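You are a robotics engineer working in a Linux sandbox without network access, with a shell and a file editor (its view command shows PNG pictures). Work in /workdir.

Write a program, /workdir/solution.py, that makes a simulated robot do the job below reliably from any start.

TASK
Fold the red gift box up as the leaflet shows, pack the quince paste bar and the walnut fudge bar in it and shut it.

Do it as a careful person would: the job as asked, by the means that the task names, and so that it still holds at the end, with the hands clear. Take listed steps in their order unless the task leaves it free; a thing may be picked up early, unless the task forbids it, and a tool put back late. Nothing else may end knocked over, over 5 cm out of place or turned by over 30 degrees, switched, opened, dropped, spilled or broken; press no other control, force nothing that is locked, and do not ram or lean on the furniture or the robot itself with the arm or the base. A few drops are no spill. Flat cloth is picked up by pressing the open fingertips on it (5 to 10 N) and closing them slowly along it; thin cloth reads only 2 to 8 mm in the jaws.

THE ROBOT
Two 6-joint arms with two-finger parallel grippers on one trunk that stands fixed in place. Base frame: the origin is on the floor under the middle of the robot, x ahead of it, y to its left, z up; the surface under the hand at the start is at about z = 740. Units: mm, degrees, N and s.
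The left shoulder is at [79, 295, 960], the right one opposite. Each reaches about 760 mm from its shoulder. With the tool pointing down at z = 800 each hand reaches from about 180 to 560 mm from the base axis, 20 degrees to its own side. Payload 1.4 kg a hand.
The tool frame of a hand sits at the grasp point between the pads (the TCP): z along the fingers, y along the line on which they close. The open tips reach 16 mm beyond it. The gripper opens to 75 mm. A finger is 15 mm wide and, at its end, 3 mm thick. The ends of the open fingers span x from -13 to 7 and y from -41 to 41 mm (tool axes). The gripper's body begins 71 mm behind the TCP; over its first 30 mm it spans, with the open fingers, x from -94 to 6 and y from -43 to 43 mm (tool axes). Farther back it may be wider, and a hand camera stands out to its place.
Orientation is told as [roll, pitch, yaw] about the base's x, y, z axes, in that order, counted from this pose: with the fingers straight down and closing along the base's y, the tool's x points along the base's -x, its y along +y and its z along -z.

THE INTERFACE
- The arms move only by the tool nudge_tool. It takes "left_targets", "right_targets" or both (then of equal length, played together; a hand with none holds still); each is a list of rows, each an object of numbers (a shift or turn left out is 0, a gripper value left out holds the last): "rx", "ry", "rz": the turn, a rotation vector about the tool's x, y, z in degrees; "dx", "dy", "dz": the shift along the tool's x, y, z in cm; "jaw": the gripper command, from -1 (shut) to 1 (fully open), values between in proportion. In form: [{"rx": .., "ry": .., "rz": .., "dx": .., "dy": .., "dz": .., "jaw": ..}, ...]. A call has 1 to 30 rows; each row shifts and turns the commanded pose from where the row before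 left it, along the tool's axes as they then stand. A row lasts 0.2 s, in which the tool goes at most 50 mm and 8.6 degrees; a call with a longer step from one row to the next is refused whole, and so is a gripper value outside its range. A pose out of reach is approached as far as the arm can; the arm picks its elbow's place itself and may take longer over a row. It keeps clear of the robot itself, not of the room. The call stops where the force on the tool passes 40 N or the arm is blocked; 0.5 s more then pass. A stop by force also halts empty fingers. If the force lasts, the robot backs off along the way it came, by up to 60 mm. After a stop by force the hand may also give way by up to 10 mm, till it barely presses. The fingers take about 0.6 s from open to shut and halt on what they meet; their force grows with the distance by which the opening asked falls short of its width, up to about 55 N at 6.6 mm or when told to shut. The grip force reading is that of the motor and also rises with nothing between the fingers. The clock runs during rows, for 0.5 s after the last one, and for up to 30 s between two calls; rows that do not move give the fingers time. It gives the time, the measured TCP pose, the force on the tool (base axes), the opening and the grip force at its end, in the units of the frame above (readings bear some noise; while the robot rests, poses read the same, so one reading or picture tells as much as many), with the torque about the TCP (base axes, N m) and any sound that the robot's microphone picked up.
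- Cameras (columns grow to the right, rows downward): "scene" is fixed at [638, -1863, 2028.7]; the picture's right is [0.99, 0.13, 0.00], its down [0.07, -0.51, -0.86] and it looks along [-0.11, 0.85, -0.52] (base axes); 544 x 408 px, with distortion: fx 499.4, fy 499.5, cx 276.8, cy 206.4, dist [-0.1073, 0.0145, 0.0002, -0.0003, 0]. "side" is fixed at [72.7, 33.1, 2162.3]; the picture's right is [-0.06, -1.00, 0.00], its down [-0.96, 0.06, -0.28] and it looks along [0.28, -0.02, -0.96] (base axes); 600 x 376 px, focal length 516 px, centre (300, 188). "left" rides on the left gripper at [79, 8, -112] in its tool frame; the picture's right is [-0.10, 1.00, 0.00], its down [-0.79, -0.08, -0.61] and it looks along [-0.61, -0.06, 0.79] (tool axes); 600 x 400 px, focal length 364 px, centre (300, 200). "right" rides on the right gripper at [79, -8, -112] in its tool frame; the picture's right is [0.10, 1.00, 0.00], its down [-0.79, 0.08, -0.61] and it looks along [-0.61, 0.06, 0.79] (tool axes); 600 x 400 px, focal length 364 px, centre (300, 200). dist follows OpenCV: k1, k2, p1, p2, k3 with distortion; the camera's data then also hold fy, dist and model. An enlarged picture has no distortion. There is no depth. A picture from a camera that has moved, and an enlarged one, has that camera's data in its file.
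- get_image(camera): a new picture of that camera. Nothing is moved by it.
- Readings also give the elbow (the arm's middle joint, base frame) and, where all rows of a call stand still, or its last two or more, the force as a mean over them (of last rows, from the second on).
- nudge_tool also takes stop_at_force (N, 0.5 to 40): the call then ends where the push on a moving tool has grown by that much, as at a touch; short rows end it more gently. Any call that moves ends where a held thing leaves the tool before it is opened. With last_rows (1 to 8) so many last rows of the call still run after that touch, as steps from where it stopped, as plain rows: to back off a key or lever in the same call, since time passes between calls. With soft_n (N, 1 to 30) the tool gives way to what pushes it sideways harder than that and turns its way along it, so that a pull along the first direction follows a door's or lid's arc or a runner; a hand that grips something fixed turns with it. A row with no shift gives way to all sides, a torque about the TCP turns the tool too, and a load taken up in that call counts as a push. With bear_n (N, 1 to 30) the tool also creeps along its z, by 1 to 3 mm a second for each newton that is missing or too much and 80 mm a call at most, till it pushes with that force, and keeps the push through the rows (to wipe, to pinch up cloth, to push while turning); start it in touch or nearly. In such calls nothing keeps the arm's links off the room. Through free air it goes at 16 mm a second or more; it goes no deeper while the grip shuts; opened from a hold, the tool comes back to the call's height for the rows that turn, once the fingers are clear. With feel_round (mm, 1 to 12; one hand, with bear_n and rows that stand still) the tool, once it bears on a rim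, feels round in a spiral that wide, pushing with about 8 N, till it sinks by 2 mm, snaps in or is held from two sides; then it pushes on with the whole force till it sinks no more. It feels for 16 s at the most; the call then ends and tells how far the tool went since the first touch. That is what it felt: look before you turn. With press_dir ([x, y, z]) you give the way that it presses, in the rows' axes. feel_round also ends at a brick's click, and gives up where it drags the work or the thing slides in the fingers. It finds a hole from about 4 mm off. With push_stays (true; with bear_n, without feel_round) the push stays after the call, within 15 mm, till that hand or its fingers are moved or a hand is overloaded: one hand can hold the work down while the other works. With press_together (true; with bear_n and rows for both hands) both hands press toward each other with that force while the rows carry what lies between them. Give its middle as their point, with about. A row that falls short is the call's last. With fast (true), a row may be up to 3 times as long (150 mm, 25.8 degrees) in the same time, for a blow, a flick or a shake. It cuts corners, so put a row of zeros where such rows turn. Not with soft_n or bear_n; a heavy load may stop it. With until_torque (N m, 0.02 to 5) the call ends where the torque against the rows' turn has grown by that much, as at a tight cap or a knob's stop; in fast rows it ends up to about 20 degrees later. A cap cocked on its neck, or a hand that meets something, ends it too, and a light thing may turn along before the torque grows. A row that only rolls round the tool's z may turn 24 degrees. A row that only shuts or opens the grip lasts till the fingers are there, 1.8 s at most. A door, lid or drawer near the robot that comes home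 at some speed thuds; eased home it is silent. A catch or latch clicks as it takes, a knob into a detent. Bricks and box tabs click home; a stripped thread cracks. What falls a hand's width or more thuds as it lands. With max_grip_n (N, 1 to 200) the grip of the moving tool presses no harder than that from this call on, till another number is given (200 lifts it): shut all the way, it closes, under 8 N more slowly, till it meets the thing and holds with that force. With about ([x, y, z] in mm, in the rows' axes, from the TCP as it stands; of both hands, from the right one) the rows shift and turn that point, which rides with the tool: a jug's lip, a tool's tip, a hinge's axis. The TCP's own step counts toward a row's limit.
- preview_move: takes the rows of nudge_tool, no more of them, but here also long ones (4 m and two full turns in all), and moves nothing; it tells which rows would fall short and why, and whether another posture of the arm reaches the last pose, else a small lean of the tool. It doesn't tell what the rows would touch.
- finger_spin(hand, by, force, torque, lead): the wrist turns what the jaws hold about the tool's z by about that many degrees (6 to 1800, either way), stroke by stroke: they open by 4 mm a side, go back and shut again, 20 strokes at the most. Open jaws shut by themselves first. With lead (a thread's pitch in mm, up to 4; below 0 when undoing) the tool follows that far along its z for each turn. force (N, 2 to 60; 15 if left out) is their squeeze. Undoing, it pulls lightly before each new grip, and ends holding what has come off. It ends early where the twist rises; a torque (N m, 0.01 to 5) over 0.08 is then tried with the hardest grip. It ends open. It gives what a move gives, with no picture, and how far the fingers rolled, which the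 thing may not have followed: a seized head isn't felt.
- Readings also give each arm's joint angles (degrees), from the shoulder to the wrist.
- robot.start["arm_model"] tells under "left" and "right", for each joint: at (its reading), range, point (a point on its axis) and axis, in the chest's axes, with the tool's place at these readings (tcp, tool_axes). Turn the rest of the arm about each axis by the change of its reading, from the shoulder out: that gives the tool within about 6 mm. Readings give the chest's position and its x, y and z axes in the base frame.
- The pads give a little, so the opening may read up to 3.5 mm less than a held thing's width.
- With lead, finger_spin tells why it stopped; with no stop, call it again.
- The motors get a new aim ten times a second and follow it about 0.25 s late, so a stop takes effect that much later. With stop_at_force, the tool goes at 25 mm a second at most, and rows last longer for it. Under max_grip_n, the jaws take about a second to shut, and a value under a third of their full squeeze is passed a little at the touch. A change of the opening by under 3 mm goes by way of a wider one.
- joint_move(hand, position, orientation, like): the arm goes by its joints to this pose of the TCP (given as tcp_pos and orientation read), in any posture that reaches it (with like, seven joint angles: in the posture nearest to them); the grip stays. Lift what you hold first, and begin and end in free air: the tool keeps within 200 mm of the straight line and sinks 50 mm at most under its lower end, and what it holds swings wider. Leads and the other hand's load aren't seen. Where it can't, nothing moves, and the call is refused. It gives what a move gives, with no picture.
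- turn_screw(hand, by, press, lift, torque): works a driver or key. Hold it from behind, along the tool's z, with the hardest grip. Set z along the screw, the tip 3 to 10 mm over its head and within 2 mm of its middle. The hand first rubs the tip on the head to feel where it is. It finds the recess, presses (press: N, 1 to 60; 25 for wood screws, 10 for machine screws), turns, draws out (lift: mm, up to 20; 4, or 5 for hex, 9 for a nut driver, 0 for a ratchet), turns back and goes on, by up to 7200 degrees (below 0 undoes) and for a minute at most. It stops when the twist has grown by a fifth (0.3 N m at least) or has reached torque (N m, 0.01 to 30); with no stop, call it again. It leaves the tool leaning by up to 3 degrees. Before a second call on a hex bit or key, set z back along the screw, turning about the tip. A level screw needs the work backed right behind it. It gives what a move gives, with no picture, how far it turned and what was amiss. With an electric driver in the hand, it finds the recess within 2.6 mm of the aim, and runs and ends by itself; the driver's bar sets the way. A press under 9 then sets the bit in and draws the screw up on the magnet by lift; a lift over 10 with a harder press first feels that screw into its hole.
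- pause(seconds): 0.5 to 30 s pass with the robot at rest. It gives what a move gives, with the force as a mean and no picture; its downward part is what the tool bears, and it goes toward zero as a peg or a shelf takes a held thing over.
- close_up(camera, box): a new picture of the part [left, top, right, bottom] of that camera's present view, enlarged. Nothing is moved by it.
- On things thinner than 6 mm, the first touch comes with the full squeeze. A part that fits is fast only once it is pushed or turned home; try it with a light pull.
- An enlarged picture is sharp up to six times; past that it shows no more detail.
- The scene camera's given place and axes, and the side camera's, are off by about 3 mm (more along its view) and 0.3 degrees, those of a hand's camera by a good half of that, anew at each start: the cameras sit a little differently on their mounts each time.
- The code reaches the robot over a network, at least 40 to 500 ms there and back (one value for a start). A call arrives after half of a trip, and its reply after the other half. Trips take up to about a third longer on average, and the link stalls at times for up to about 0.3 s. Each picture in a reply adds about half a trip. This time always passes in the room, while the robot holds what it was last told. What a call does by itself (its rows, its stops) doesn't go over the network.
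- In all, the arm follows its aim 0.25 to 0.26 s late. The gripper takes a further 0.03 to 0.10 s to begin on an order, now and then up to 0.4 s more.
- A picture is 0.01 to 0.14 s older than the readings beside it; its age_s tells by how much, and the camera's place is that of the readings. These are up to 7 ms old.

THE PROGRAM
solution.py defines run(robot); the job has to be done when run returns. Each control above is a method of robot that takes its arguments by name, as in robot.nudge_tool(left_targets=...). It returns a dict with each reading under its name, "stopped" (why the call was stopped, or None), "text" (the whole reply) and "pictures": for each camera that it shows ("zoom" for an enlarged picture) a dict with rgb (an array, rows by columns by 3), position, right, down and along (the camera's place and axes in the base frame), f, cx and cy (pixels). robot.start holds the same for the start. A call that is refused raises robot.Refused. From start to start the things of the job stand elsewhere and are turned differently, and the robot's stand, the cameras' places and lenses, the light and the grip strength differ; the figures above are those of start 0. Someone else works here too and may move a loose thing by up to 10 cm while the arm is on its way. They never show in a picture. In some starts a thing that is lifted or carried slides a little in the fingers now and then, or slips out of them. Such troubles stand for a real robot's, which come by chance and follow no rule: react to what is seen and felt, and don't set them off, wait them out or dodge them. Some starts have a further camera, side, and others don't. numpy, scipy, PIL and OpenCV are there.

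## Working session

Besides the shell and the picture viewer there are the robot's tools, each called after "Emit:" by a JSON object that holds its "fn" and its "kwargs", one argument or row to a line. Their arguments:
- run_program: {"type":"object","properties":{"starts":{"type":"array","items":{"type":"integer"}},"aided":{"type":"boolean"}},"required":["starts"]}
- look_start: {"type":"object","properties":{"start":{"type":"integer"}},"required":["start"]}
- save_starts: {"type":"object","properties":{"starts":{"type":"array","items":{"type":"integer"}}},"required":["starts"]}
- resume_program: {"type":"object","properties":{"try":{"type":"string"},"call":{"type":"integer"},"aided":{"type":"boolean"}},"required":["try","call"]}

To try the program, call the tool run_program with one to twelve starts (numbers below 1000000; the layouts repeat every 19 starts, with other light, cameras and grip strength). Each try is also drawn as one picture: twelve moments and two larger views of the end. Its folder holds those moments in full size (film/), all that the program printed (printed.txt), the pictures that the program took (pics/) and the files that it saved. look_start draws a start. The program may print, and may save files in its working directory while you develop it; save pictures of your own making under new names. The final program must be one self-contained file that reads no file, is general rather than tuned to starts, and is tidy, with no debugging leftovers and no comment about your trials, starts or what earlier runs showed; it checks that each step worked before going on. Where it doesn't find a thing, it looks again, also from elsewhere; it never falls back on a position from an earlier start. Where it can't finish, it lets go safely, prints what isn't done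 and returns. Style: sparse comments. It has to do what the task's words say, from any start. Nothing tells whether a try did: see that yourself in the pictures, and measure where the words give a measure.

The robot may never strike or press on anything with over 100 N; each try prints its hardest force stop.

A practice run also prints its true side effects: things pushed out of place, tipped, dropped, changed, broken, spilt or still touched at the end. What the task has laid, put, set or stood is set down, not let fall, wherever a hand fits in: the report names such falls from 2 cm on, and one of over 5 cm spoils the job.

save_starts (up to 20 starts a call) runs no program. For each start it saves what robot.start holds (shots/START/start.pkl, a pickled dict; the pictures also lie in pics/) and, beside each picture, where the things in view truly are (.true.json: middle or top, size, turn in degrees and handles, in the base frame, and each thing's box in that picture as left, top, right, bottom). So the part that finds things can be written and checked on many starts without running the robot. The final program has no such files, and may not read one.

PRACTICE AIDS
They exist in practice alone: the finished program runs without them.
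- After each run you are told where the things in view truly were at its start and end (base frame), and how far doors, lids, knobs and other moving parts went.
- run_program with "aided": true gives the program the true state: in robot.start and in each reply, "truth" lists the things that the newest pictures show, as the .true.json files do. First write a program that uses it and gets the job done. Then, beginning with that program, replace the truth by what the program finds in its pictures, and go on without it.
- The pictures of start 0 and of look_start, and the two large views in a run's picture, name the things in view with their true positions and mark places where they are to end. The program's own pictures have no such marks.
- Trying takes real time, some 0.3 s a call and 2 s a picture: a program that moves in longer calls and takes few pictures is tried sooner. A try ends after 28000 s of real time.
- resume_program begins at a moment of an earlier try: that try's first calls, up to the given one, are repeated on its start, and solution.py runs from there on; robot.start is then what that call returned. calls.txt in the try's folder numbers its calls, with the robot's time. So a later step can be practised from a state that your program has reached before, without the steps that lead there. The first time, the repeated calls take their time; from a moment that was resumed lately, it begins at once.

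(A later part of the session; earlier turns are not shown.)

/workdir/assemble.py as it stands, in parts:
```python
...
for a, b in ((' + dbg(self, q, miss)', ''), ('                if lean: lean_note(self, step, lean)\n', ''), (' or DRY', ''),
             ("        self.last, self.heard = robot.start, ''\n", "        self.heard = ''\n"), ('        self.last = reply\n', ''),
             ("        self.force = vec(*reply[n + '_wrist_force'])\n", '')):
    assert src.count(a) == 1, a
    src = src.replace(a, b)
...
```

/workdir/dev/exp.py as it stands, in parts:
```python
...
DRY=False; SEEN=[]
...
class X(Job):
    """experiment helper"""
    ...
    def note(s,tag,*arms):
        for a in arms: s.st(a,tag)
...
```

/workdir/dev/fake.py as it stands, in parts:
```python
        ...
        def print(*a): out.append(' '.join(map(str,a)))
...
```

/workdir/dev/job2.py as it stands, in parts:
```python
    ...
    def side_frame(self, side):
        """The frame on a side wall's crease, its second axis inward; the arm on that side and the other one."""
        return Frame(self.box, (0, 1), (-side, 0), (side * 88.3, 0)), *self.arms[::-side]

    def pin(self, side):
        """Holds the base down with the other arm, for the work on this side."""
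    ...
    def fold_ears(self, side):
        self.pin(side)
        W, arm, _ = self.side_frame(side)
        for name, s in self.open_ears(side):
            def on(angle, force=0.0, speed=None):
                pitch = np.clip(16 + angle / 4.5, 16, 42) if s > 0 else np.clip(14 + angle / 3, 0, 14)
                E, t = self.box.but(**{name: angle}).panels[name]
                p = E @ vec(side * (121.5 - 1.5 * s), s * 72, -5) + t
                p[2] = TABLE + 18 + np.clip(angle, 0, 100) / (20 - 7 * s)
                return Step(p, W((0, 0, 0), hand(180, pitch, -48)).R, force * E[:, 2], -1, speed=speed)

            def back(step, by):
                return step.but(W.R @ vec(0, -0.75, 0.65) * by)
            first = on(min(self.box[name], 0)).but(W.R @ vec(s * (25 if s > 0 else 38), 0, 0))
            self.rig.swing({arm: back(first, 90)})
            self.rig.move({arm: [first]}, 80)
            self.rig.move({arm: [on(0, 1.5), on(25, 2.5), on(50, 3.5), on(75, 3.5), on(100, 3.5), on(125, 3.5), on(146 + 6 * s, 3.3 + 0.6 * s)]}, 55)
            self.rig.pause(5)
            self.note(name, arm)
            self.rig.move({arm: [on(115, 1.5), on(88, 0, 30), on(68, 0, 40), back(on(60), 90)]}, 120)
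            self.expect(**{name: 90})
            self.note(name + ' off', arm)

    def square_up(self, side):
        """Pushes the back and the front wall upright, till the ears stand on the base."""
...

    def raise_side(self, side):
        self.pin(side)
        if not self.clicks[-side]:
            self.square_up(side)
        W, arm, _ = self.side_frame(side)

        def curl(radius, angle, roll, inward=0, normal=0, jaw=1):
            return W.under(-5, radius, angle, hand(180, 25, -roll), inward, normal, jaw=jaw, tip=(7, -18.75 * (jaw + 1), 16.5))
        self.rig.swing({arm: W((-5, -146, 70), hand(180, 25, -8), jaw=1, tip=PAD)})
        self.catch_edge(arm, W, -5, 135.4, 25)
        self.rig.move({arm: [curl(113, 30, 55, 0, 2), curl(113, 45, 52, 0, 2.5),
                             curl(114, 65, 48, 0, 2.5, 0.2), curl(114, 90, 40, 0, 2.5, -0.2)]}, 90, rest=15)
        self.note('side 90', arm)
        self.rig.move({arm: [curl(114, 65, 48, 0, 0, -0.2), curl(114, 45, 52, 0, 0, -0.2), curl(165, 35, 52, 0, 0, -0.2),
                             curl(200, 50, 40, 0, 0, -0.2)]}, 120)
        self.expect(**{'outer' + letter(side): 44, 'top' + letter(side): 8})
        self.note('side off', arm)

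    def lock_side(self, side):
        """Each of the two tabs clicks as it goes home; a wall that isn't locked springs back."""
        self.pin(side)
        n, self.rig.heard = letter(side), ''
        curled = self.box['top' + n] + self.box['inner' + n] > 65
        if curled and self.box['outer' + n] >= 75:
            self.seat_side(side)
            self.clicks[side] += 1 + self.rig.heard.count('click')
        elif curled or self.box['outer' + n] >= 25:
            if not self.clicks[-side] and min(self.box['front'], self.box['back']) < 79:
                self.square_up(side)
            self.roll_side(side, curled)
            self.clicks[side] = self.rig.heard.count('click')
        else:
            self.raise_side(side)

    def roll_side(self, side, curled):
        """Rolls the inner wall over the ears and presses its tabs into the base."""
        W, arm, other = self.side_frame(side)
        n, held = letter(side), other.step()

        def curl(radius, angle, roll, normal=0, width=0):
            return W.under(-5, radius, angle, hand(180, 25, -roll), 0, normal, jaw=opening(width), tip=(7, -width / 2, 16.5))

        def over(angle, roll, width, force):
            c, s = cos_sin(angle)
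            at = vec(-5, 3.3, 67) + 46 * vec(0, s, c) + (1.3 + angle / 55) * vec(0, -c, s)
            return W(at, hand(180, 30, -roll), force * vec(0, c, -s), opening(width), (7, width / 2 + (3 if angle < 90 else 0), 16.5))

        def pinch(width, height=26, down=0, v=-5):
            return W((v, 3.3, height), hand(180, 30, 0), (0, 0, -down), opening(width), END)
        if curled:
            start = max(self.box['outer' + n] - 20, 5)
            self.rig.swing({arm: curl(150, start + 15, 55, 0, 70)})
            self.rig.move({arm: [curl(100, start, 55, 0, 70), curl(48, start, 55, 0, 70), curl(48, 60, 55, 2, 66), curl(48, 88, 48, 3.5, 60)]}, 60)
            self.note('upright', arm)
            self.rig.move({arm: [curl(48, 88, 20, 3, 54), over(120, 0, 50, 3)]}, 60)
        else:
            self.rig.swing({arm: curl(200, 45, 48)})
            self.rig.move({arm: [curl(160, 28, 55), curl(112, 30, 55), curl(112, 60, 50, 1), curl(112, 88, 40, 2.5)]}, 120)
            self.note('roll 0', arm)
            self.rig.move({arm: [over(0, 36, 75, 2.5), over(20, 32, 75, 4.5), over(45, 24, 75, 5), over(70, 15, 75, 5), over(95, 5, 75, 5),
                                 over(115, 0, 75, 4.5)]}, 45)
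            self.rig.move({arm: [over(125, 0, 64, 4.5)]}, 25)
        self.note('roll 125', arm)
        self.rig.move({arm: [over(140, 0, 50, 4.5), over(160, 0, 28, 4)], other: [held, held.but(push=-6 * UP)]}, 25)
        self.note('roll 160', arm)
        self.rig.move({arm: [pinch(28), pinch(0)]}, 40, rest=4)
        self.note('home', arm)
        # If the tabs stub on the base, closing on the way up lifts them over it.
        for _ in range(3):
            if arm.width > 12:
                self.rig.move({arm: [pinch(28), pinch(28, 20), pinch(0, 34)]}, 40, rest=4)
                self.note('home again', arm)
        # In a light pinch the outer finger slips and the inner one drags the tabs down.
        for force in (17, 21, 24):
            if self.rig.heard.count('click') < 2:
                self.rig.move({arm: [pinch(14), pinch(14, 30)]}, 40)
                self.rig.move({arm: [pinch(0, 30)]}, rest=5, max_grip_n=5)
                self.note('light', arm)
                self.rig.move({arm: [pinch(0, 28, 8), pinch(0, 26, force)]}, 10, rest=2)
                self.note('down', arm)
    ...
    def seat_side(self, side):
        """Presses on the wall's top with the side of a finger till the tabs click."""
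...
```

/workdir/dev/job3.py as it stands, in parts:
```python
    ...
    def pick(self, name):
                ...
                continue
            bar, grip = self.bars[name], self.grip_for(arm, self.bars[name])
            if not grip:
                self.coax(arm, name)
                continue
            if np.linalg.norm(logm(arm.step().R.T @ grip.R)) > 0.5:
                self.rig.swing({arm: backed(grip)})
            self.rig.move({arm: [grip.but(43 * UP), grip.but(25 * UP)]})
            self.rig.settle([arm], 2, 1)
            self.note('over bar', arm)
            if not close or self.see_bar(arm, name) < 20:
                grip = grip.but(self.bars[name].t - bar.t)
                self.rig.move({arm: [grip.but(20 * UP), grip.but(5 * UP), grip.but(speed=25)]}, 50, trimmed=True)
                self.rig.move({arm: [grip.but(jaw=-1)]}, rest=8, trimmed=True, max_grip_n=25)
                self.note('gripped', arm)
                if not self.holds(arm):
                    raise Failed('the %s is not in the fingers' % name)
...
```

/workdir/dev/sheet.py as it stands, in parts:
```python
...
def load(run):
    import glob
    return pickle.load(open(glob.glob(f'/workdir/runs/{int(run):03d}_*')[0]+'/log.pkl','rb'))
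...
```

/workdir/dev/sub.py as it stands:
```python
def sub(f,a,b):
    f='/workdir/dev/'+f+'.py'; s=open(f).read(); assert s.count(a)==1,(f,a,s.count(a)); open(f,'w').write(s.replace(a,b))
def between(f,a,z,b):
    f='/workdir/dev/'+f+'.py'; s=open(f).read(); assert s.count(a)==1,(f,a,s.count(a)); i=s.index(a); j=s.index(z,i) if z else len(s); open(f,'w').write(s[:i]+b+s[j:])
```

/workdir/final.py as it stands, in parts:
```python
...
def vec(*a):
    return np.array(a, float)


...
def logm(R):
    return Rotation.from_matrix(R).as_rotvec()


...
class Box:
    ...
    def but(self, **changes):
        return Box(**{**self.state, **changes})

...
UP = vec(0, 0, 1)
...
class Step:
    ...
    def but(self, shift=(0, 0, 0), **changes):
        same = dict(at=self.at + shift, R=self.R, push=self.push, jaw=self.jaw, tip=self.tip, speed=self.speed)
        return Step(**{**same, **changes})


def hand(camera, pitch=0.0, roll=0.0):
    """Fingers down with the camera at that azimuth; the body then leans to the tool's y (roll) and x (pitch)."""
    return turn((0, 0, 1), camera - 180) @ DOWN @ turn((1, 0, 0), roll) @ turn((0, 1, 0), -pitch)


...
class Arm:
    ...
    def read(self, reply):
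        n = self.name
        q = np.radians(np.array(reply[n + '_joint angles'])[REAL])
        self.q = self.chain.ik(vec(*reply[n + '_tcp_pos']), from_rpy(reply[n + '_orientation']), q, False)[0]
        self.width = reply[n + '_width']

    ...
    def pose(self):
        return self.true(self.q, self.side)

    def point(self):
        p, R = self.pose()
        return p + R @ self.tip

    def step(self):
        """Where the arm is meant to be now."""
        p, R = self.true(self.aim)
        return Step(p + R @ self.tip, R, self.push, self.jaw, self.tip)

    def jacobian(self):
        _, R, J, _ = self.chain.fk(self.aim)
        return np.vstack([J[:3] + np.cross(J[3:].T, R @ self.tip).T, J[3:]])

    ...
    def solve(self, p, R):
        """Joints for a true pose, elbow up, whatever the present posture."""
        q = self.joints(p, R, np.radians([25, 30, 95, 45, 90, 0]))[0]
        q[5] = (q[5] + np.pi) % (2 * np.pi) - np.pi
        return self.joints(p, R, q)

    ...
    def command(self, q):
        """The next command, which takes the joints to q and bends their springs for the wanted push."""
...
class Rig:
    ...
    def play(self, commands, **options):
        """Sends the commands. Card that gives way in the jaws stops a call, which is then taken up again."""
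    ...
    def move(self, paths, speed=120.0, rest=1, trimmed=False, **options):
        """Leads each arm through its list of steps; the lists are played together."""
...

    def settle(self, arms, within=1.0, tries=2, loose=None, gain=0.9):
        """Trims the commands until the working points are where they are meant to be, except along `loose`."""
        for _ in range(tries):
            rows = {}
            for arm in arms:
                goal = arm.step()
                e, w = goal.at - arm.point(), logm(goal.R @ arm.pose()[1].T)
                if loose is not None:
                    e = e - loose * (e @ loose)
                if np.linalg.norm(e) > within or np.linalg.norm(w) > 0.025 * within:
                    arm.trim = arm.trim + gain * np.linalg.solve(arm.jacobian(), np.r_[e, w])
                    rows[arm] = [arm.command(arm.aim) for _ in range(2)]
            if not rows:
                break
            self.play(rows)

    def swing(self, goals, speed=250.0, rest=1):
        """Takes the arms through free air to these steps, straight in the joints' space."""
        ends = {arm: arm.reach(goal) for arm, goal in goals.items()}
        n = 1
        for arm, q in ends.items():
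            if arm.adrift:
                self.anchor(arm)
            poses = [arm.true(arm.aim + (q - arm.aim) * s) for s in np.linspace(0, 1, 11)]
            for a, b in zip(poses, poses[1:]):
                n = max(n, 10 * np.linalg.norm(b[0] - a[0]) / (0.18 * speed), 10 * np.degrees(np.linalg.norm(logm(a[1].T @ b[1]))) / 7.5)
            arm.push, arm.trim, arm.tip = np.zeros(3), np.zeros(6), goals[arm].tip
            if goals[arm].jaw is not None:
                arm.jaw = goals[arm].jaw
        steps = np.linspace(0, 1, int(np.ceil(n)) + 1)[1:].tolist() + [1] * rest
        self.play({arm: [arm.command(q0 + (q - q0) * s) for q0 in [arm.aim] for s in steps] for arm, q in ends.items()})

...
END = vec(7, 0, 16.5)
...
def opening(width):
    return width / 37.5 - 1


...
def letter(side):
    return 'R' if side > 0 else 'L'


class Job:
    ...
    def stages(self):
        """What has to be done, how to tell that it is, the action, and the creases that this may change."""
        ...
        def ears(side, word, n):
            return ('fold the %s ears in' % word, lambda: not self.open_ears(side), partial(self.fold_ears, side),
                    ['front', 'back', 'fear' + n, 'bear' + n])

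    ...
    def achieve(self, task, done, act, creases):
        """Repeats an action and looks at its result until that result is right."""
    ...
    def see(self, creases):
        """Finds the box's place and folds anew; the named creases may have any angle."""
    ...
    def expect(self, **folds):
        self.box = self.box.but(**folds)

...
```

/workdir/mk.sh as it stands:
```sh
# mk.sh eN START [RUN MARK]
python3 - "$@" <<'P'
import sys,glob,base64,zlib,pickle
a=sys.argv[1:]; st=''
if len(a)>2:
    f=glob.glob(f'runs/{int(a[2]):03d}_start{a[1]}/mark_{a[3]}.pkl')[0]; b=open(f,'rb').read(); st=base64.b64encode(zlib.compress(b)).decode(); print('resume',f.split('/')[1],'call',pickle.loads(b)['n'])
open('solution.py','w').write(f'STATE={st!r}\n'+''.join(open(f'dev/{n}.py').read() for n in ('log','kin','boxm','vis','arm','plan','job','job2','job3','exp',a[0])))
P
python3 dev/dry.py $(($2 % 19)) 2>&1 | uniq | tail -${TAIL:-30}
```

```bash
cd /workdir; grep -H -B2 "Starting" runs/098_start{78,85,87,106,97}/printed.txt | cut -c1-300
```

```text
runs/098_start78/printed.txt-roll 125 l 188 tip (-51 -6 38) err (8 -1 6) F (-1 -2 3) w63.7 | bearR=84 fearR=88 back=87 front=88 fearL=90 outerL=88 bearL=89 topL=98 innerL=32 box 428,1,741 -90 0
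runs/098_start78/printed.txt-roll 160 l 189 tip (-70 -4 23) err (7 -4 2) F (2 -1 4) w28.2 | bearR=84 fearR=88 back=87 front=88 fearL=89 outerL=89 bearL=89 topL=98 innerL=62 box 428,1,741 -90 0
runs/098_start78/printed.txt:Starting over: stopped in row 4 (right hand): the force on the tool passed its limit at 40 N (the readings are from after the stop); the commanded pose is now the measured one
--
runs/098_start106/printed.txt-home r 254 tip (85 -9 28) err (-1 -4 -2) F (-2 3 0) w8.6 | innerL=98 topL=81 bearL=90 outerL=90 fearL=90 back=86 front=87 fearR=90 outerR=90 innerR=110 topR=70 bearR=90 box 430,-3,741 -92 0
runs/098_start106/printed.txt-light r 256 tip (85 -10 27) err (-1 0 3) F (0 2 1) w10.0 | innerL=98 topL=81 bearL=90 outerL=90 fearL=90 back=86 front=87 fearR=90 outerR=90 innerR=109 topR=69 bearR=90 box 429,-4,741 -93 0
runs/098_start106/printed.txt:Starting over: stopped in row 6 (right hand): the force on the tool passed its limit at 40 N (the readings are from after the stop); the commanded pose is now the measured one
--
runs/098_start97/printed.txt-bar 259 walnut moved 4 at 485 -379 42 ([487.0, -376.0, 749.0], 42.0)
runs/098_start97/printed.txt-gripped r 261 tip (379 49 6) err (0 1 1) F (-1 -1 4) w51.4 | fearR=90 innerR=97 topR=82 bearR=90 outerR=90 fearL=90 outerL=90 topL=84 tuck=-0.6 innerL=95 box 428,-1,741 -89 0
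runs/098_start97/printed.txt:Starting over: the walnut fudge bar has slipped from the fingers
```

```bash
cd /workdir; awk '/MARK lock_left/,/MARK raise_right/' runs/098_start78/printed.txt | cut -c1-230; awk '/MARK lock_right/,/MARK let_go/' runs/098_start106/printed.txt | cut -c1-230; cat > /tmp/a.py <<'E'
import pickle,sys
for run,n in (('098_start78',190),('098_start104',302),('098_start106',257)):
    L=pickle.load(open(f'/workdir/runs/{run}/log.pkl','rb'))
    for i in range(n-1,n+3):
        name,k,r=L[i]
        print(run,i,name,{a:(len(b) if isinstance(b,list) else b) for a,b in k.items()},r.get('time_s'))
        if i==n:
            for h in('left','right'):
                for row in k.get(h+'_targets',[]): print('   ',h,{a:round(b,2) for a,b in row.items()})
            print(r['text'][:300].replace('\n',' | '))
        print('   ',r.get('left_tcp_pos'),r.get('left_wrist_force'),r.get('left_width'),r.get('right_tcp_pos'),r.get('right_wrist_force'),r.get('right_width'),[l for l in r['text'].split('\n') if 'heard' in l])
E
python3 /tmp/a.py
```

```text
MARK lock_left_inner_wall 184 t 448.6 real 513
roll 0 l 186 tip (-85 -12 113) err (-6 5 0) F (-1 0 -3) w0.3 | bearR=84 fearR=88 back=87 front=88 fearL=94 outerL=85 bearL=89 topL=12 innerL=10 box 428,1,741 -90 0
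roll 125 l 188 tip (-51 -6 38) err (8 -1 6) F (-1 -2 3) w63.7 | bearR=84 fearR=88 back=87 front=88 fearL=90 outerL=88 bearL=89 topL=98 innerL=32 box 428,1,741 -90 0
roll 160 l 189 tip (-70 -4 23) err (7 -4 2) F (2 -1 4) w28.2 | bearR=84 fearR=88 back=87 front=88 fearL=89 outerL=89 bearL=89 topL=98 innerL=62 box 428,1,741 -90 0
Starting over: stopped in row 4 (right hand): the force on the tool passed its limit at 40 N (the readings are from after the stop); the commanded pose is now the measured one
see 201 sh 0.95/901 at 415 6 -85 d -1 1 0.2 front=88(+0) back=85 outerL=50(-1) innerL=61(+2)
glance 205 3 gain 4719 of 142241
pin r 206 tip (34 -16 -1) err (0 2 1) F (2 -4 26) w0.2 | bearR=84 fearR=88 back=85 front=88 fearL=89 bearL=87 topL=55 innerL=58 box 416,5,741 -85 0
upright l 208 tip (-90 -10 48) err (-2 4 1) F (-2 -2 -2) w59.9 | bearR=84 fearR=88 back=85 front=88 fearL=91 outerL=90 bearL=90 topL=55 innerL=58 box 416,5,741 -85 0
roll 125 l 209 tip (-49 -7 43) err (6 1 4) F (-3 -3 1) w50.1 | bearR=84 fearR=88 back=85 front=88 fearL=91 outerL=84 bearL=88 topL=47 innerL=83 box 416,6,741 -85 0
roll 160 l 210 tip (-75 -8 18) err (10 2 7) F (2 1 2) w28.4 | bearR=84 fearR=88 back=85 front=88 fearL=89 outerL=89 bearL=89 topL=77 innerL=94 box 416,6,741 -85 0
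home l 211 tip (-86 -10 20) err (1 1 6) F (2 3 1) w8.5 | bearR=84 fearR=88 back=85 front=88 fearL=90 outerL=90 bearL=90 topL=72 innerL=108 box 417,6,741 -86 0
light l 213 tip (-87 -13 24) err (2 4 6) F (1 1 0) w9.5 | bearR=84 fearR=88 back=85 front=88 fearL=90 outerL=90 bearL=90 topL=78 innerL=102 box 417,6,742 -86 0
down l 214 tip (-86 -21 1) err (2 12 25) F (2 1 8) w9.6 | bearR=84 fearR=88 back=85 front=88 fearL=90 outerL=90 bearL=90 topL=83 innerL=97 box 417,7,741 -86 0 heard: click, click
rolled l 216 tip (-86 -35 110) err (3 1 0) F (1 2 -2) w40.4 | bearR=84 fearR=88 back=85 front=88 fearL=90 outerL=90 bearL=89 topL=83 innerL=96 box 417,7,741 -86 0
see 218 sh 0.90/161 at 415 8 -84 d -2 1 1.5 front=89(+1) back=86(+0) outerL=91(+1) innerL=100(+4)
MARK raise_right_outer_wall 218 t 525.2 real 587
MARK lock_right_inner_wall 248 t 586.2 real 636
roll 0 r 250 tip (87 -14 115) err (6 4 -2) F (1 0 -3) w0.4 | innerL=98 topL=81 bearL=90 outerL=90 fearL=90 back=86 front=88 fearR=91 outerR=84 innerR=5 topR=14 box 428,-3,741 -93 0
roll 125 r 252 tip (53 -9 37) err (-8 -2 7) F (2 -2 2) w63.8 | innerL=98 topL=81 bearL=90 outerL=90 fearL=90 back=86 front=88 fearR=89 outerR=88 innerR=40 topR=92 bearR=89 box 429,-3,741 -93 0
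roll 160 r 253 tip (70 -6 24) err (-6 -4 2) F (-1 0 3) w28.0 | innerL=98 topL=81 bearL=90 outerL=90 fearL=90 back=86 front=88 fearR=89 outerR=89 innerR=63 topR=98 bearR=89 box 429,-4,741 -93 0
home r 254 tip (85 -9 28) err (-1 -4 -2) F (-2 3 0) w8.6 | innerL=98 topL=81 bearL=90 outerL=90 fearL=90 back=86 front=87 fearR=90 outerR=90 innerR=110 topR=70 bearR=90 box 430,-3,741 -92 0
light r 256 tip (85 -10 27) err (-1 0 3) F (0 2 1) w10.0 | innerL=98 topL=81 bearL=90 outerL=90 fearL=90 back=86 front=87 fearR=90 outerR=90 innerR=109 topR=69 bearR=90 box 429,-4,741 -93 0
Starting over: stopped in row 6 (right hand): the force on the tool passed its limit at 40 N (the readings are from after the stop); the commanded pose is now the measured one
see 268 sh 0.87/808 at 418 -10 -94 d -5 -1 -0.6 front=87 back=86 outerR=89(-0) innerR=100(+3)
glance 272 4 gain 465 of 127155
pin l 273 tip (-31 -18 -1) err (-3 1 0) F (-2 -5 25) w0.1 | innerL=98 topL=81 bearL=90 outerL=90 fearL=90 back=86 front=86 fearR=90 outerR=90 innerR=97 topR=82 bearR=90 box 423,-9,741 -93 0
seat r 274 tip (84 -28 60) err (1 1 4) F (3 -2 14) w0.0 | innerL=98 topL=81 bearL=90 outerL=90 fearL=90 back=86 front=86 fearR=90 outerR=90 innerR=92 topR=88 bearR=90 box 423,-9,741 -93 0
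seated r 275 tip (115 -32 116) err (-1 5 2) F (-2 2 -2) w0.0 | innerL=98 topL=81 bearL=90 outerL=90 fearL=90 back=86 front=86 fearR=89 outerR=90 innerR=92 topR=88 box 423,-9,741 -93 0
see 277 sh 0.87/124 at 419 -9 -94 d -5 -0 -0.9 front=87(+0) back=86(-0) outerR=89(-1) innerR=100(+8)
seat r 278 tip (84 -27 61) err (0 -1 3) F (4 -2 13) w0.0 | innerL=98 topL=81 bearL=90 outerL=90 fearL=90 back=86 front=86 fearR=90 outerR=90 innerR=92 topR=88 bearR=90 box 424,-9,741 -93 0
seated r 279 tip (115 -35 116) err (-1 6 2) F (-1 1 -2) w0.0 | innerL=98 topL=81 bearL=90 outerL=90 fearL=90 back=86 front=86 fearR=89 outerR=90 innerR=92 topR=88 box 424,-9,741 -93 0
see 281 sh 0.90/128 at 419 -10 -94 d -5 -1 -0.9 front=87(+0) back=86(-0) outerR=88(-1) innerR=100(+8)
MARK let_go_of_base 281 t 667.8 real 720
098_start78 189 nudge_tool {'left_targets': 5, 'right_targets': 5} 465.4
    [424.4, 80.1, 782.2] [-1.0, -1.9, 3.5] 28.2 [415.1, -35.6, 758.5] [-3.6, -3.5, 14.1] 0.0 []
098_start78 190 nudge_tool {'left_targets': 7} 467.2
    left {'dx': -2.28, 'dy': -1.54, 'dz': -1.86, 'rx': 6.27, 'ry': -2.92, 'rz': -1.78, 'jaw': -0.25}
    left {'dx': 0.08, 'dy': 0.0, 'dz': -0.0, 'rx': -0.22, 'ry': 0.18, 'rz': -0.26, 'jaw': -0.25}
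    left {'dx': 0.0, 'dy': 0.0, 'dz': 0.0, 'rx': -0.0, 'ry': -0.0, 'rz': -0.0, 'jaw': -0.63}
    left {'dx': 0.0, 'dy': 0.0, 'dz': 0.0, 'rx': -0.0, 'ry': -0.0, 'rz': -0.0, 'jaw': -1.0}
    left {'dx': 0.0, 'dy': 0.0, 'dz': 0.0, 'rx': -0.0, 'ry': -0.0, 'rz': -0.0, 'jaw': -1.0}
    left {'dx': 0.0, 'dy': 0.0, 'dz': 0.0, 'rx': -0.0, 'ry': -0.0, 'rz': -0.0, 'jaw': -1.0}
    left {'dx': 0.0, 'dy': 0.0, 'dz': 0.0, 'rx': -0.0, 'ry': -0.0, 'rz': -0.0, 'jaw': -1.0}
time_s: 467.2 | left_tcp_pos: [425.3, 81.9, 786.0] | left_orientation: [3.0, -30.7, -9.1] | left_wrist_force: [-0.1, -1.5, 2.8] | left_mean force: [1.15, 0.44, 0.93] | left_wrist_torque: [0.06, -0.01, -0.03] | left_width: 9.1 | left_grip_force: 16.9 | left_joint angles: [34.6, 32.5, 0.0, 112.2, 8.2, 105.5, 22.6] | le
    [425.3, 81.9, 786.0] [-0.1, -1.5, 2.8] 9.1 [417.9, -30.7, 762.3] [-0.7, 0.0, -1.1] 0.0 []
098_start78 191 nudge_tool {'left_targets': 2, 'max_grip_n': 200} 468.7
    [425.7, 81.4, 786.1] [1.5, 0.4, 0.7] 25.2 [417.9, -30.7, 762.4] [-0.4, 0.3, -0.1] 0.0 []
098_start78 192 nudge_tool {'left_targets': 5, 'max_grip_n': 200} 470.7
    [384.9, 84.0, 843.2] [2.8, -1.2, -0.7] 25.0 [418.0, -30.7, 762.7] [0.5, -0.3, 0.8] 0.0 []
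098_start104 301 nudge_tool {'left_targets': 5, 'right_targets': 5} 597.2
    [434.2, 63.7, 790.0] [-1.0, -1.8, 4.6] 28.2 [423.7, -40.9, 757.8] [-3.0, -2.9, 12.2] 0.0 []
098_start104 302 nudge_tool {'left_targets': 7} 599.1
    left {'dx': -2.11, 'dy': -1.96, 'dz': -1.9, 'rx': 6.74, 'ry': -1.92, 'rz': -1.64, 'jaw': -0.25}
    left {'dx': 0.07, 'dy': 0.01, 'dz': 0.0, 'rx': -0.24, 'ry': 0.13, 'rz': -0.28, 'jaw': -0.25}
    left {'dx': 0.0, 'dy': 0.0, 'dz': 0.0, 'rx': -0.0, 'ry': 0.0, 'rz': -0.0, 'jaw': -0.63}
    left {'dx': 0.0, 'dy': 0.0, 'dz': 0.0, 'rx': -0.0, 'ry': 0.0, 'rz': -0.0, 'jaw': -1.0}
    left {'dx': 0.0, 'dy': 0.0, 'dz': 0.0, 'rx': -0.0, 'ry': 0.0, 'rz': -0.0, 'jaw': -1.0}
    left {'dx': 0.0, 'dy': 0.0, 'dz': 0.0, 'rx': -0.0, 'ry': 0.0, 'rz': -0.0, 'jaw': -1.0}
    left {'dx': 0.0, 'dy': 0.0, 'dz': 0.0, 'rx': -0.0, 'ry': 0.0, 'rz': -0.0, 'jaw': -1.0}
time_s: 599.1 | left_tcp_pos: [435.3, 65.1, 793.5] | left_orientation: [-4.8, -33.4, 1.1] | left_wrist_force: [-1.1, 1.0, 0.9] | left_mean force: [2.4, 0.38, 0.18] | left_wrist_torque: [0.07, -0.01, 0.04] | left_width: 8.6 | left_grip_force: 59.4 | left_joint angles: [34.7, 32.1, 0.0, 112.2, 5.0, 104.7, 30.4] | left_
    [435.3, 65.1, 793.5] [-1.1, 1.0, 0.9] 8.6 [426.7, -35.7, 761.0] [1.5, -0.7, -0.1] 0.0 []
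098_start104 303 nudge_tool {'left_targets': 2, 'max_grip_n': 200} 600.3
    [435.4, 65.2, 793.5] [0.3, -0.1, 0.3] 24.5 [426.7, -35.7, 761.1] [0.6, 0.5, 0.8] 0.0 []
098_start104 304 nudge_tool {'left_targets': 5, 'max_grip_n': 200} 601.9
    [395.5, 66.6, 850.7] [3.2, -1.0, -0.8] 24.5 [426.6, -35.8, 761.0] [-0.2, -0.8, -0.4] 0.0 []
098_start106 256 nudge_tool {'right_targets': 6, 'max_grip_n': 5} 609.4
    [417.6, 27.8, 759.4] [-2.6, 1.7, 9.8] 0.0 [415.8, -82.5, 787.9] [2.4, 0.3, 0.7] 10.0 []
098_start106 257 nudge_tool {'right_targets': 6} 611.4
    right {'dx': 1.6, 'dy': -0.44, 'dz': 1.05, 'rx': 0.6, 'ry': 1.98, 'rz': -0.61, 'jaw': -1.0}
    right {'dx': 1.62, 'dy': -0.48, 'dz': 1.02, 'rx': 0.65, 'ry': 2.06, 'rz': -0.62, 'jaw': -1.0}
    right {'dx': 1.95, 'dy': -0.67, 'dz': 1.03, 'rx': 0.99, 'ry': 2.72, 'rz': -0.8, 'jaw': -1.0}
    right {'dx': 1.92, 'dy': -0.74, 'dz': 0.82, 'rx': 1.1, 'ry': 2.9, 'rz': -0.82, 'jaw': -1.0}
    right {'dx': 0.03, 'dy': -0.02, 'dz': -0.01, 'rx': 0.05, 'ry': 0.08, 'rz': -0.03, 'jaw': -1.0}
    right {'dx': 0.0, 'dy': 0.0, 'dz': 0.0, 'rx': -0.0, 'ry': 0.0, 'rz': 0.0, 'jaw': -1.0}
time_s: 611.4 | left_tcp_pos: [418.5, 26.5, 760.7] | left_orientation: [-15.2, -27.9, 2.3] | left_wrist_force: [-1.7, 0.2, 3.7] | left_wrist_torque: [0.01, -0.01, 0.03] | left_width: 0.0 | left_grip_force: 37.5 | left_joint angles: [35.8, 37.9, 0.0, 112.0, -1.1, 94.1, 33.2] | left_elbow: [206.7, 193.7, 1166.5] | righ
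    [418.5, 26.5, 760.7] [-1.7, 0.2, 3.7] 0.0 [406.5, -83.5, 762.0] [-1.5, -1.4, 2.7] 8.8 ['heard: click, click']
098_start106 258 nudge_tool {'left_targets': 2, 'max_grip_n': 200} 612.7
    [418.6, 26.5, 760.9] [-1.2, 1.6, 3.3] 0.0 [406.6, -83.5, 762.1] [0.1, -0.7, 1.4] 8.8 []
098_start106 259 nudge_tool {'left_targets': 5, 'max_grip_n': 200} 614.5
    [383.7, 48.7, 817.3] [3.2, -1.1, -1.1] 0.0 [406.6, -83.3, 762.2] [0.6, 0.0, 1.0] 8.8 []
```

```bash
cd /workdir; grep -H -B1 "Starting over: stopped" runs/0[6-9]*/printed.txt | cut -c1-130 | grep -v '^--' | tail -70; echo; grep -H "^seat " runs/0[6-9]*/printed.txt | sed -E 's/\|.*(inner[LR]=[0-9]+).*box[^h]*/ \1 /' | cut -c1-170 | tail -40
```

```text
runs/080_start14/printed.txt-under l 179 tip (-195 -8 33) err (-2 3 2) F (1 0 2) w74.8 | fearR=92 front=86 outerR=0.7 innerL=59 to
runs/080_start14/printed.txt:Starting over: stopped in row 4 (left hand): the force on the tool passed its limit at 40 N (the read
runs/080_start14/printed.txt-under l 207 tip (-194 -11 34) err (-2 2 1) F (0 2 2) w75.1 | fearR=91 front=85 innerL=59 topL=55 fear
runs/080_start14/printed.txt:Starting over: stopped in row 4 (left hand): the force on the tool passed its limit at 40 N (the read
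runs/080_start25/printed.txt-under l 208 tip (-197 -10 35) err (-1 4 0) F (0 0 1) w74.7 | front=84 fearL=93 fearR=87 outerL=17 top
runs/080_start25/printed.txt:Starting over: stopped in row 4 (left hand): the force on the tool passed its limit at 40 N (the read
runs/080_start26/printed.txt-scoop l 219 tip (-231 -8 22) err (-2 2 4) F (1 -1 1) w75.0 | fearR=91 bearR=87 front=82 back=85 fearL
runs/080_start26/printed.txt:Starting over: stopped in row 4 (left hand): the force on the tool passed its limit at 40 N (the read
runs/080_start27/printed.txt-scoop l 178 tip (-234 -8 23) err (0 3 3) F (0 0 1) w75.2 | bearR=87 back=85 outerR=0.5 bearL=85 fearR
runs/080_start27/printed.txt:Starting over: stopped in row 4 (left hand): the force on the tool passed its limit at 40 N (the read
runs/083_start21/printed.txt-down l 218 tip (23 24 46) err (-18 -30 -33) F (-1 -2 3) w51.5 | innerR=98 topR=81 bearR=90 outerR=90 
runs/083_start21/printed.txt:Starting over: stopped in row 4 (left hand): the arm was blocked (hand on something outside); the com
runs/083_start25/printed.txt-down l 211 tip (-114 142 5) err (13 -1 8) F (-2 0 6) w51.7 | front=86 fearL=89 outerL=90 topL=82 inne
runs/083_start25/printed.txt:Starting over: stopped in row 4 (left hand): the force on the tool passed its limit at 40 N (the read
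runs/084_start20/printed.txt-light r 257 tip (76 -9 27) err (0 0 3) F (-1 2 0) w11.7 | innerL=99 fearL=90 topL=80 outerL=90 front=
runs/084_start20/printed.txt:Starting over: stopped in row 6 (right hand): the force on the tool passed its limit at 40 N (the rea
runs/084_start20/printed.txt-see 364 sh 0.85/328 at 428 1 -90 d -4 8 0.3 lid=81(+3) tuck=102(+4)
runs/084_start20/printed.txt:Starting over: stopped in row 3 (left hand): the force on the tool passed its limit at 40 N (the read
runs/085_start22/printed.txt-== lean right 2 [ 533. -125.  758.]
runs/085_start22/printed.txt:Starting over: stopped in row 30 (right hand): the force on the tool passed its limit at 40 N (the re
runs/090_start41/printed.txt-light r 227 tip (73 4 29) err (-1 -3 1) F (-1 1 0) w11.0 | innerR=108 topR=70 fearR=90 outerR=90 inne
runs/090_start41/printed.txt:Starting over: stopped in row 6 (right hand): the force on the tool passed its limit at 40 N (the rea
runs/090_start49/printed.txt-hold l 128 tip (-52 20 0) err (16 3 0) F (-4 1 21) w0.0 | bearL=-16 front=12 back=77 bearR=-16 box 42
runs/090_start49/printed.txt:Starting over: stopped in row 9 (right hand): the force on the tool passed its limit at 40 N (the rea
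runs/090_start49/printed.txt-hold l 144 tip (-42 21 -1) err (4 3 0) F (-3 1 21) w0.0 | bearL=-16 front=17 back=76 bearR=-16 box 42
runs/090_start49/printed.txt:Starting over: stopped in row 7 (right hand): the force on the tool passed its limit at 40 N (the rea
runs/090_start49/printed.txt-hold l 160 tip (-43 24 -1) err (4 0 0) F (-4 1 22) w0.0 | bearL=-16 front=17 back=75 bearR=-16 box 42
runs/090_start49/printed.txt:Starting over: stopped in row 6 (right hand): the force on the tool passed its limit at 40 N (the rea
runs/090_start49/printed.txt-hold l 176 tip (-45 22 0) err (6 1 0) F (-3 2 21) w0.3 | bearL=-16 front=17 back=74 bearR=-16 box 419
runs/090_start49/printed.txt:Starting over: stopped in row 8 (right hand): the force on the tool passed its limit at 40 N (the rea
runs/090_start49/printed.txt-hold l 192 tip (-42 23 0) err (4 2 0) F (-3 0 21) w0.0 | bearL=-16 front=17 back=74 bearR=-16 box 417
runs/090_start49/printed.txt:Starting over: stopped in row 7 (right hand): the force on the tool passed its limit at 40 N (the rea
runs/090_start49/printed.txt-hold l 208 tip (-45 23 -1) err (6 0 0) F (-3 1 22) w0.2 | bearL=-16 front=17 back=74 bearR=-16 box 41
runs/090_start49/printed.txt:Starting over: stopped in row 7 (right hand): the force on the tool passed its limit at 40 N (the rea
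runs/090_start49/printed.txt-hold l 224 tip (-45 23 0) err (6 1 0) F (-3 1 21) w0.0 | bearL=-16 front=17 back=74 bearR=-16 box 416
runs/090_start49/printed.txt:Starting over: stopped in row 7 (right hand): the force on the tool passed its limit at 40 N (the rea
runs/090_start49/printed.txt-hold l 240 tip (-44 25 0) err (5 0 0) F (-2 0 20) w0.1 | bearL=-16 front=17 back=73 bearR=-16 box 415
runs/090_start49/printed.txt:Starting over: stopped in row 7 (right hand): the force on the tool passed its limit at 40 N (the rea
runs/090_start49/printed.txt-hold l 256 tip (-45 23 0) err (6 0 0) F (-2 0 22) w0.0 | bearL=-16 front=17 back=73 bearR=-16 box 414
runs/090_start49/printed.txt:Starting over: stopped in row 7 (right hand): the force on the tool passed its limit at 40 N (the rea
runs/090_start49/printed.txt-hold l 272 tip (-45 25 -1) err (7 -1 0) F (-4 1 24) w0.0 | bearL=-16 front=17 back=73 bearR=-16 box 4
runs/090_start49/printed.txt:Starting over: stopped in row 7 (right hand): the force on the tool passed its limit at 40 N (the rea
runs/090_start50/printed.txt-hold r 130 tip (35 26 -2) err (-1 1 2) F (2 -1 19) w0.1 | front=12 bearL=-12 back=76 lid=-0.5 bearR=-
runs/090_start50/printed.txt:Starting over: stopped in row 10 (left hand): the force on the tool passed its limit at 40 N (the rea
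runs/090_start50/printed.txt-hold r 146 tip (39 28 -2) err (-4 1 2) F (2 0 21) w0.0 | front=16 bearL=-12 back=74 bearR=-12 box 435
runs/090_start50/printed.txt:Starting over: stopped in row 7 (left hand): the force on the tool passed its limit at 40 N (the read
runs/090_start55/printed.txt-roll 160 l 193 tip (-65 -8 23) err (7 -7 2) F (2 -1 3) w28.6 | front=86 fearR=88 fearL=91 innerL=63 t
runs/090_start55/printed.txt:Starting over: stopped in row 3 (right hand): the force on the tool passed its limit at 40 N (the rea
runs/094_start57/printed.txt-glance 54 3 gain 935 of 189832
runs/094_start57/printed.txt:Starting over: stopped in row 4 (right hand): the force on the tool passed its limit at 40 N (the rea
runs/094_start59/printed.txt-glance 51 4 gain 2805 of 146914
runs/094_start59/printed.txt:Starting over: stopped in row 4 (left hand): the force on the tool passed its limit at 40 N (the read
runs/094_start64/printed.txt-light r 219 tip (78 -10 26) err (-1 -3 4) F (-2 4 0) w10.0 | back=85 bearL=89 bearR=90 outerL=90 oute
runs/094_start64/printed.txt:Starting over: stopped in row 6 (right hand): the force on the tool passed its limit at 40 N (the rea
runs/094_start65/printed.txt-light r 219 tip (78 6 27) err (-1 -2 3) F (0 2 0) w10.5 | back=86 bearR=90 innerR=108 bearL=90 topR=7
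runs/094_start65/printed.txt:Starting over: stopped in row 6 (right hand): the force on the tool passed its limit at 40 N (the rea
runs/094_start68/printed.txt-pin r 473 tip (37 -13 -1) err (0 0 1) F (4 -6 25) w0.1 | fearR=-60 front=91 innerL=72 topL=33 outerL=
runs/094_start68/printed.txt:Starting over: stopped in row 10 (right hand): the force on the tool passed its limit at 40 N (the re
runs/098_start104/printed.txt-roll 160 l 301 tip (-77 -6 23) err (7 -6 2) F (2 -1 5) w28.2 | front=86 fearR=88 bearL=89 innerL=64 
runs/098_start104/printed.txt:Starting over: stopped in row 5 (right hand): the force on the tool passed its limit at 40 N (the re
runs/098_start106/printed.txt-light r 256 tip (85 -10 27) err (-1 0 3) F (0 2 1) w10.0 | innerL=98 topL=81 bearL=90 outerL=90 fear
runs/098_start106/printed.txt:Starting over: stopped in row 6 (right hand): the force on the tool passed its limit at 40 N (the re
runs/098_start78/printed.txt-roll 160 l 189 tip (-70 -4 23) err (7 -4 2) F (2 -1 4) w28.2 | bearR=84 fearR=88 back=87 front=88 fea
runs/098_start78/printed.txt:Starting over: stopped in row 4 (right hand): the force on the tool passed its limit at 40 N (the rea

runs/064_start17/printed.txt:seat 0 r 173 tip (80 -19 67) err (3 -3 -1) rot (-1 0 0) F (1 -2 3) w0.0 g36  innerR=106 
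runs/064_start17/printed.txt:seat 6 r 174 tip (82 -18 62) err (2 -4 4) rot (0 0 1) F (1 -2 6) w0.0 g36  innerR=100 
runs/064_start17/printed.txt:seat 12 r 175 tip (81 -18 61) err (2 -4 5) rot (-1 0 1) F (2 -1 9) w0.0 g37  innerR=99 heard: click, click
runs/064_start17/printed.txt:seat 18 r 176 tip (82 -19 59) err (2 -3 7) rot (-2 0 1) F (0 -2 13) w0.0 g36  innerR=99 
runs/065_start17/printed.txt:seat r 157 tip (82 -27 59) err (1 5 5) rot (-1 -1 -1) F (3 -3 15) w0.0 g38  innerR=97 heard: click, click
runs/078_start0/printed.txt:seat l 160 tip (-73 -27 66) err (-7 3 -2) F (2 -2 14) w0.1  innerL=84 
runs/078_start0/printed.txt:seat r 199 tip (79 -26 63) err (2 3 1) F (-1 0 13) w0.0  innerL=83 
runs/080_start14/printed.txt:seat l 162 tip (-80 -24 65) err (-3 0 -1) F (-1 -4 15) w0.0  innerL=72 
runs/080_start14/printed.txt:seat l 172 tip (-82 -24 55) err (1 -2 9) F (-1 -4 13) w0.0  innerL=61 
runs/080_start25/printed.txt:seat l 151 tip (-79 -28 66) err (-3 5 -2) F (0 -4 15) w0.0  innerL=66 
runs/080_start25/printed.txt:seat l 161 tip (-84 -26 54) err (3 1 10) F (-1 -3 14) w0.0  innerL=50 
runs/080_start26/printed.txt:seat l 158 tip (-78 -26 64) err (-5 1 0) F (1 -3 13) w0.0  innerL=72 
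runs/080_start26/printed.txt:seat l 168 tip (-86 -22 51) err (3 -3 13) F (1 -1 10) w0.0  innerL=63 
runs/080_start27/printed.txt:seat l 157 tip (-79 -26 63) err (-3 2 1) F (0 -3 13) w0.0  innerL=72 
runs/080_start27/printed.txt:seat l 167 tip (-81 -29 52) err (2 1 12) F (-3 -3 14) w0.2  innerL=58 
runs/083_start27/printed.txt:seat l 145 tip (-85 -22 60) err (2 0 4) F (-4 -4 14) w0.0  innerL=94 heard: click, click
runs/084_start20/printed.txt:seat r 273 tip (76 -31 59) err (0 3 5) F (1 -3 13) w0.0  innerR=92 heard: click, click
runs/090_start41/printed.txt:seat r 243 tip (75 -15 60) err (0 1 4) F (5 -5 15) w0.0  innerL=99 heard: click, click
runs/094_start63/printed.txt:seat r 236 tip (80 -23 57) err (-2 2 7) F (3 -4 14) w0.1  innerR=99 heard: click, click
runs/094_start64/printed.txt:seat r 235 tip (78 -30 62) err (0 1 2) F (4 -6 16) w0.0  innerR=86 heard: click, click
runs/094_start65/printed.txt:seat r 235 tip (81 -11 63) err (-2 -1 1) F (4 -4 14) w0.1  innerL=99 heard: click, click
runs/098_start104/printed.txt:seat l 319 tip (-90 -33 60) err (0 5 4) F (-5 -4 15) w0.0  innerL=110 
runs/098_start104/printed.txt:seat l 323 tip (-89 -29 60) err (1 1 4) F (-6 -5 17) w0.0  innerL=110 
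runs/098_start106/printed.txt:seat r 274 tip (84 -28 60) err (1 1 4) F (3 -2 14) w0.0  innerR=92 
runs/098_start106/printed.txt:seat r 278 tip (84 -27 61) err (0 -1 3) F (4 -2 13) w0.0  innerR=92 
```

```bash
cd /workdir; cat dev/e39.py dev/e40.py dev/sub.py; python3 - <<'E'
import pickle,glob,collections
c=collections.Counter()
for f in glob.glob('/workdir/runs/09[48]*/log.pkl'):
    for name,k,r in pickle.load(open(f,'rb')):
        for l in r['text'].split('\n'):
            if 'heard' in l: c[name,l]+=1
print(c)
E
grep -n "clicks\|heard" dev/{arm,job,job2,job3,exp,dry}.py | cut -c1-170
```

```text
def go(robot):
    s=X(robot); s.achieve(*s.stages()[0])
def go(robot):
    s=X(robot); s.shut(); s.see(LID)
    for _ in range(3):
        s.expect(back=90,lid=84); s.shut(); s.see(LID)
def sub(f,a,b):
    f='/workdir/dev/'+f+'.py'; s=open(f).read(); assert s.count(a)==1,(f,a,s.count(a)); open(f,'w').write(s.replace(a,b))
def between(f,a,z,b):
    f='/workdir/dev/'+f+'.py'; s=open(f).read(); assert s.count(a)==1,(f,a,s.count(a)); i=s.index(a); j=s.index(z,i) if z else len(s); open(f,'w').write(s[:i]+b+s[j:])
Counter({('nudge_tool', 'heard: click, click'): 25})
dev/arm.py:228:        self.last, self.heard = robot.start, ''
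dev/arm.py:257:            self.heard += ' '.join(re.findall('heard:.*', reply['text']))
dev/job.py:36:        self.overbend, self.clicks, self.presses = dict(back=0, front=0), {1: 0, -1: 0}, 0
dev/job.py:57:            return ('lock the %s inner wall' % word, lambda: self.box['outer' + n] > 80 and self.clicks[side] >= 2,
dev/job2.py:79:        if not self.clicks[-side]:
dev/job2.py:96:        """Each of the two tabs clicks as it goes home; a wall that isn't locked springs back."""
dev/job2.py:98:        n, self.rig.heard = letter(side), ''
dev/job2.py:102:            self.clicks[side] += 1 + self.rig.heard.count('click')
dev/job2.py:104:            if not self.clicks[-side] and min(self.box['front'], self.box['back']) < 79:
dev/job2.py:107:            self.clicks[side] = self.rig.heard.count('click')
dev/job2.py:151:            if self.rig.heard.count('click') < 2:
dev/job2.py:159:        folds = (90, 79, 100) if 'click' in self.rig.heard else (51, 54, 59)
dev/exp.py:116:        snd=[l for l in s.rig.last.get('text','').split('\n') if 'heard' in l]
dev/dry.py:13:        s.start=st; s.r={k:v for k,v in st.items() if k not in('pictures','truth')}; s.r['text']='heard: click, click'; s.t=0
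```

```bash
cd /workdir; cat > /tmp/ed.py <<'E'
import sys; sys.path.insert(0,'/workdir/dev')
from sub import *
sub('arm',"        self.last, self.heard = robot.start, ''\n","        self.last, self.clicks = robot.start, 0\n")
sub('arm',"            self.heard += ' '.join(re.findall('heard:.*', reply['text']))\n","")
sub('arm',"        self.last = reply\n","        self.last = reply\n        self.clicks += ''.join(re.findall('heard:.*', reply['text'])).count('click')\n")
between('arm',"    def settle(self","    def swing(",'''    def settle(self, arm):
        """Trims the command so that the working point comes to where it is meant to be."""
        goal = arm.step()
        e, w = goal.at - arm.point(), logm(goal.R @ arm.pose()[1].T)
        if np.linalg.norm(e) > 2 or np.linalg.norm(w) > 0.05:
            arm.trim = arm.trim + 0.9 * np.linalg.solve(arm.jacobian(), np.r_[e, w])
            self.play({arm: [arm.command(arm.aim) for _ in range(2)]})

''')
s=open('/workdir/dev/job3.py').read().replace('self.rig.settle([arm], 2, 1)','self.rig.settle(arm)'); open('/workdir/dev/job3.py','w').write(s)
sub('job',"self.overbend, self.clicks, self.presses = dict(back=0, front=0), {1: 0, -1: 0}, 0","self.overbend, self.tugged, self.presses = dict(back=0, front=0), False, 0")
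sub('job',"lambda: self.box['outer' + n] > 80 and self.clicks[side] >= 2,","lambda: self.upright(side) and (self.rig.clicks >= 2 or self.tugged),")
sub('job2',"""        self.pin(side)
        if not self.clicks[-side]:
""","""        self.rig.clicks, self.tugged = 0, False
        self.pin(side)
        if not self.upright(-side):
""")
sub('job2',"    def raise_side(self, side):","""    def upright(self, side):
        return self.box['outer' + letter(side)] > 80

    def raise_side(self, side):""")
between('job2',"    def lock_side(","    def roll_side(",'''    def lock_side(self, side):
        """Each of the two tabs clicks as it goes home; a wall that isn't locked springs back, at the latest when it is tugged."""
        self.pin(side)
        n = letter(side)
        curled = self.box['top' + n] + self.box['inner' + n] > 65
        if curled and self.box['outer' + n] >= 75:
            self.seat_side(side)
            if self.rig.clicks < 2:
                self.press_again(side)
            if self.rig.clicks < 2:
                self.tug_side(side)
        elif curled or self.box['outer' + n] >= 25:
            if not self.upright(-side) and min(self.box['front'], self.box['back']) < 79:
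                self.square_up(side)
            self.rig.clicks, self.tugged = 0, False
            self.roll_side(side, curled)
        else:
            self.raise_side(side)

    def on_wall(self, side, width, height=26, down=0, v=-5):
        return self.side_frame(side)[0]((v, 3.3, height), hand(180, 30, 0), (0, 0, -down), opening(width), END)

''')
sub('job2','''        """Rolls the inner wall over the ears and presses its tabs into the base."""
        W, arm, other = self.side_frame(side)
        n, held = letter(side), other.step()
''','''        """Rolls the inner wall over the ears."""
        W, arm, other = self.side_frame(side)
        held = other.step()
''')
sub('job2','''

        def pinch(width, height=26, down=0, v=-5):
            return W((v, 3.3, height), hand(180, 30, 0), (0, 0, -down), opening(width), END)
        if curled:
            start = max(self.box['outer' + n] - 20, 5)''','''
        if curled:
            start = max(self.box['outer' + letter(side)] - 20, 5)''')
sub('job2','''        self.note('roll 160', arm)
''','''        self.note('roll 160', arm)
        self.press_side(side, held)

    def press_side(self, side, held):
        """Pinches the wall shut and presses its tabs into the base."""
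        _, arm, other = self.side_frame(side)
        n, pinch = letter(side), partial(self.on_wall, side)
''')
sub('job2',"if self.rig.heard.count('click') < 2:","if self.rig.clicks < 2:")
sub('job2',"if 'click' in self.rig.heard else","if self.rig.clicks else")
open('/workdir/dev/job2.py','a').write('''
    def press_again(self, side):
        _, arm, other = self.side_frame(side)
        held, pinch = other.step(), partial(self.on_wall, side)
        self.rig.move({arm: [pinch(40, 110, v=-30), pinch(40)], other: [held, held.but(push=-6 * UP)]}, 80)
        self.press_side(side, held)

    def tug_side(self, side):
        W, arm, _ = self.side_frame(side)
        astride, out = self.on_wall(side, 40, 50), W.R @ vec(0, -34, 0)
        self.rig.move({arm: [astride, astride.but(out, push=out / 12, speed=25)]}, 80, rest=3)
        self.note('tug', arm)
        self.rig.move({arm: [astride.but(out / 3, speed=25), self.on_wall(side, 40, 120, v=-30).but(out / 3)]}, 80)
        self.tugged = True
        self.note('tugged', arm)
''')
E
python3 /tmp/ed.py; sed -i "s/self.last, self.heard = robot.start, ''/self.last, self.clicks = robot.start, 0/; s/self.heard = ''/self.clicks = 0/" assemble.py
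cat > dev/e41.py <<'E'
def go(robot):
    s=X(robot); s.tugged=False
    if DRY: s.expect(outerL=90,topL=80,innerL=100)
    s.seat_side(-1); s.press_again(-1); s.tug_side(-1); s.see(['front','back','outerL','innerL'])
E
cat > dev/e42.py <<'E'
def go(robot):
    s=X(robot); s.tugged=False
    if DRY: s.expect(outerL=90,topL=80,innerL=100)
    s.seat_side(-1); s.rig.move({s.L:[s.on_wall(-1,40,110,v=-30)]}); s.tug_side(-1); s.see(['front','back','outerL','innerL'])
    s.past=[p for p in s.past if p!='lock the left inner wall']; s.achieve(*s.stages()[0])
E
HIT=1 sh mk.sh e41 104 98 raise_right_outer_wall
```

```text
resume 098_start104 call 326
call 328 seat_side:1580/go touch l/fearL/fing@2 l/outerL/fing@2 l/topL/fing@2 l/innerL/fing@2
call 330 press_side:1553/press_again touch l/bearL/fing@2 l/topL/fing@2 l/innerL/fing@2 l/fearL/fing@3 l/outerL/fing@3
call 333 tug_side:1594/go touch l/outerL/fing@2 l/topL/fing@2 l/innerL/fing@3
sim time 26.49999999999995
```

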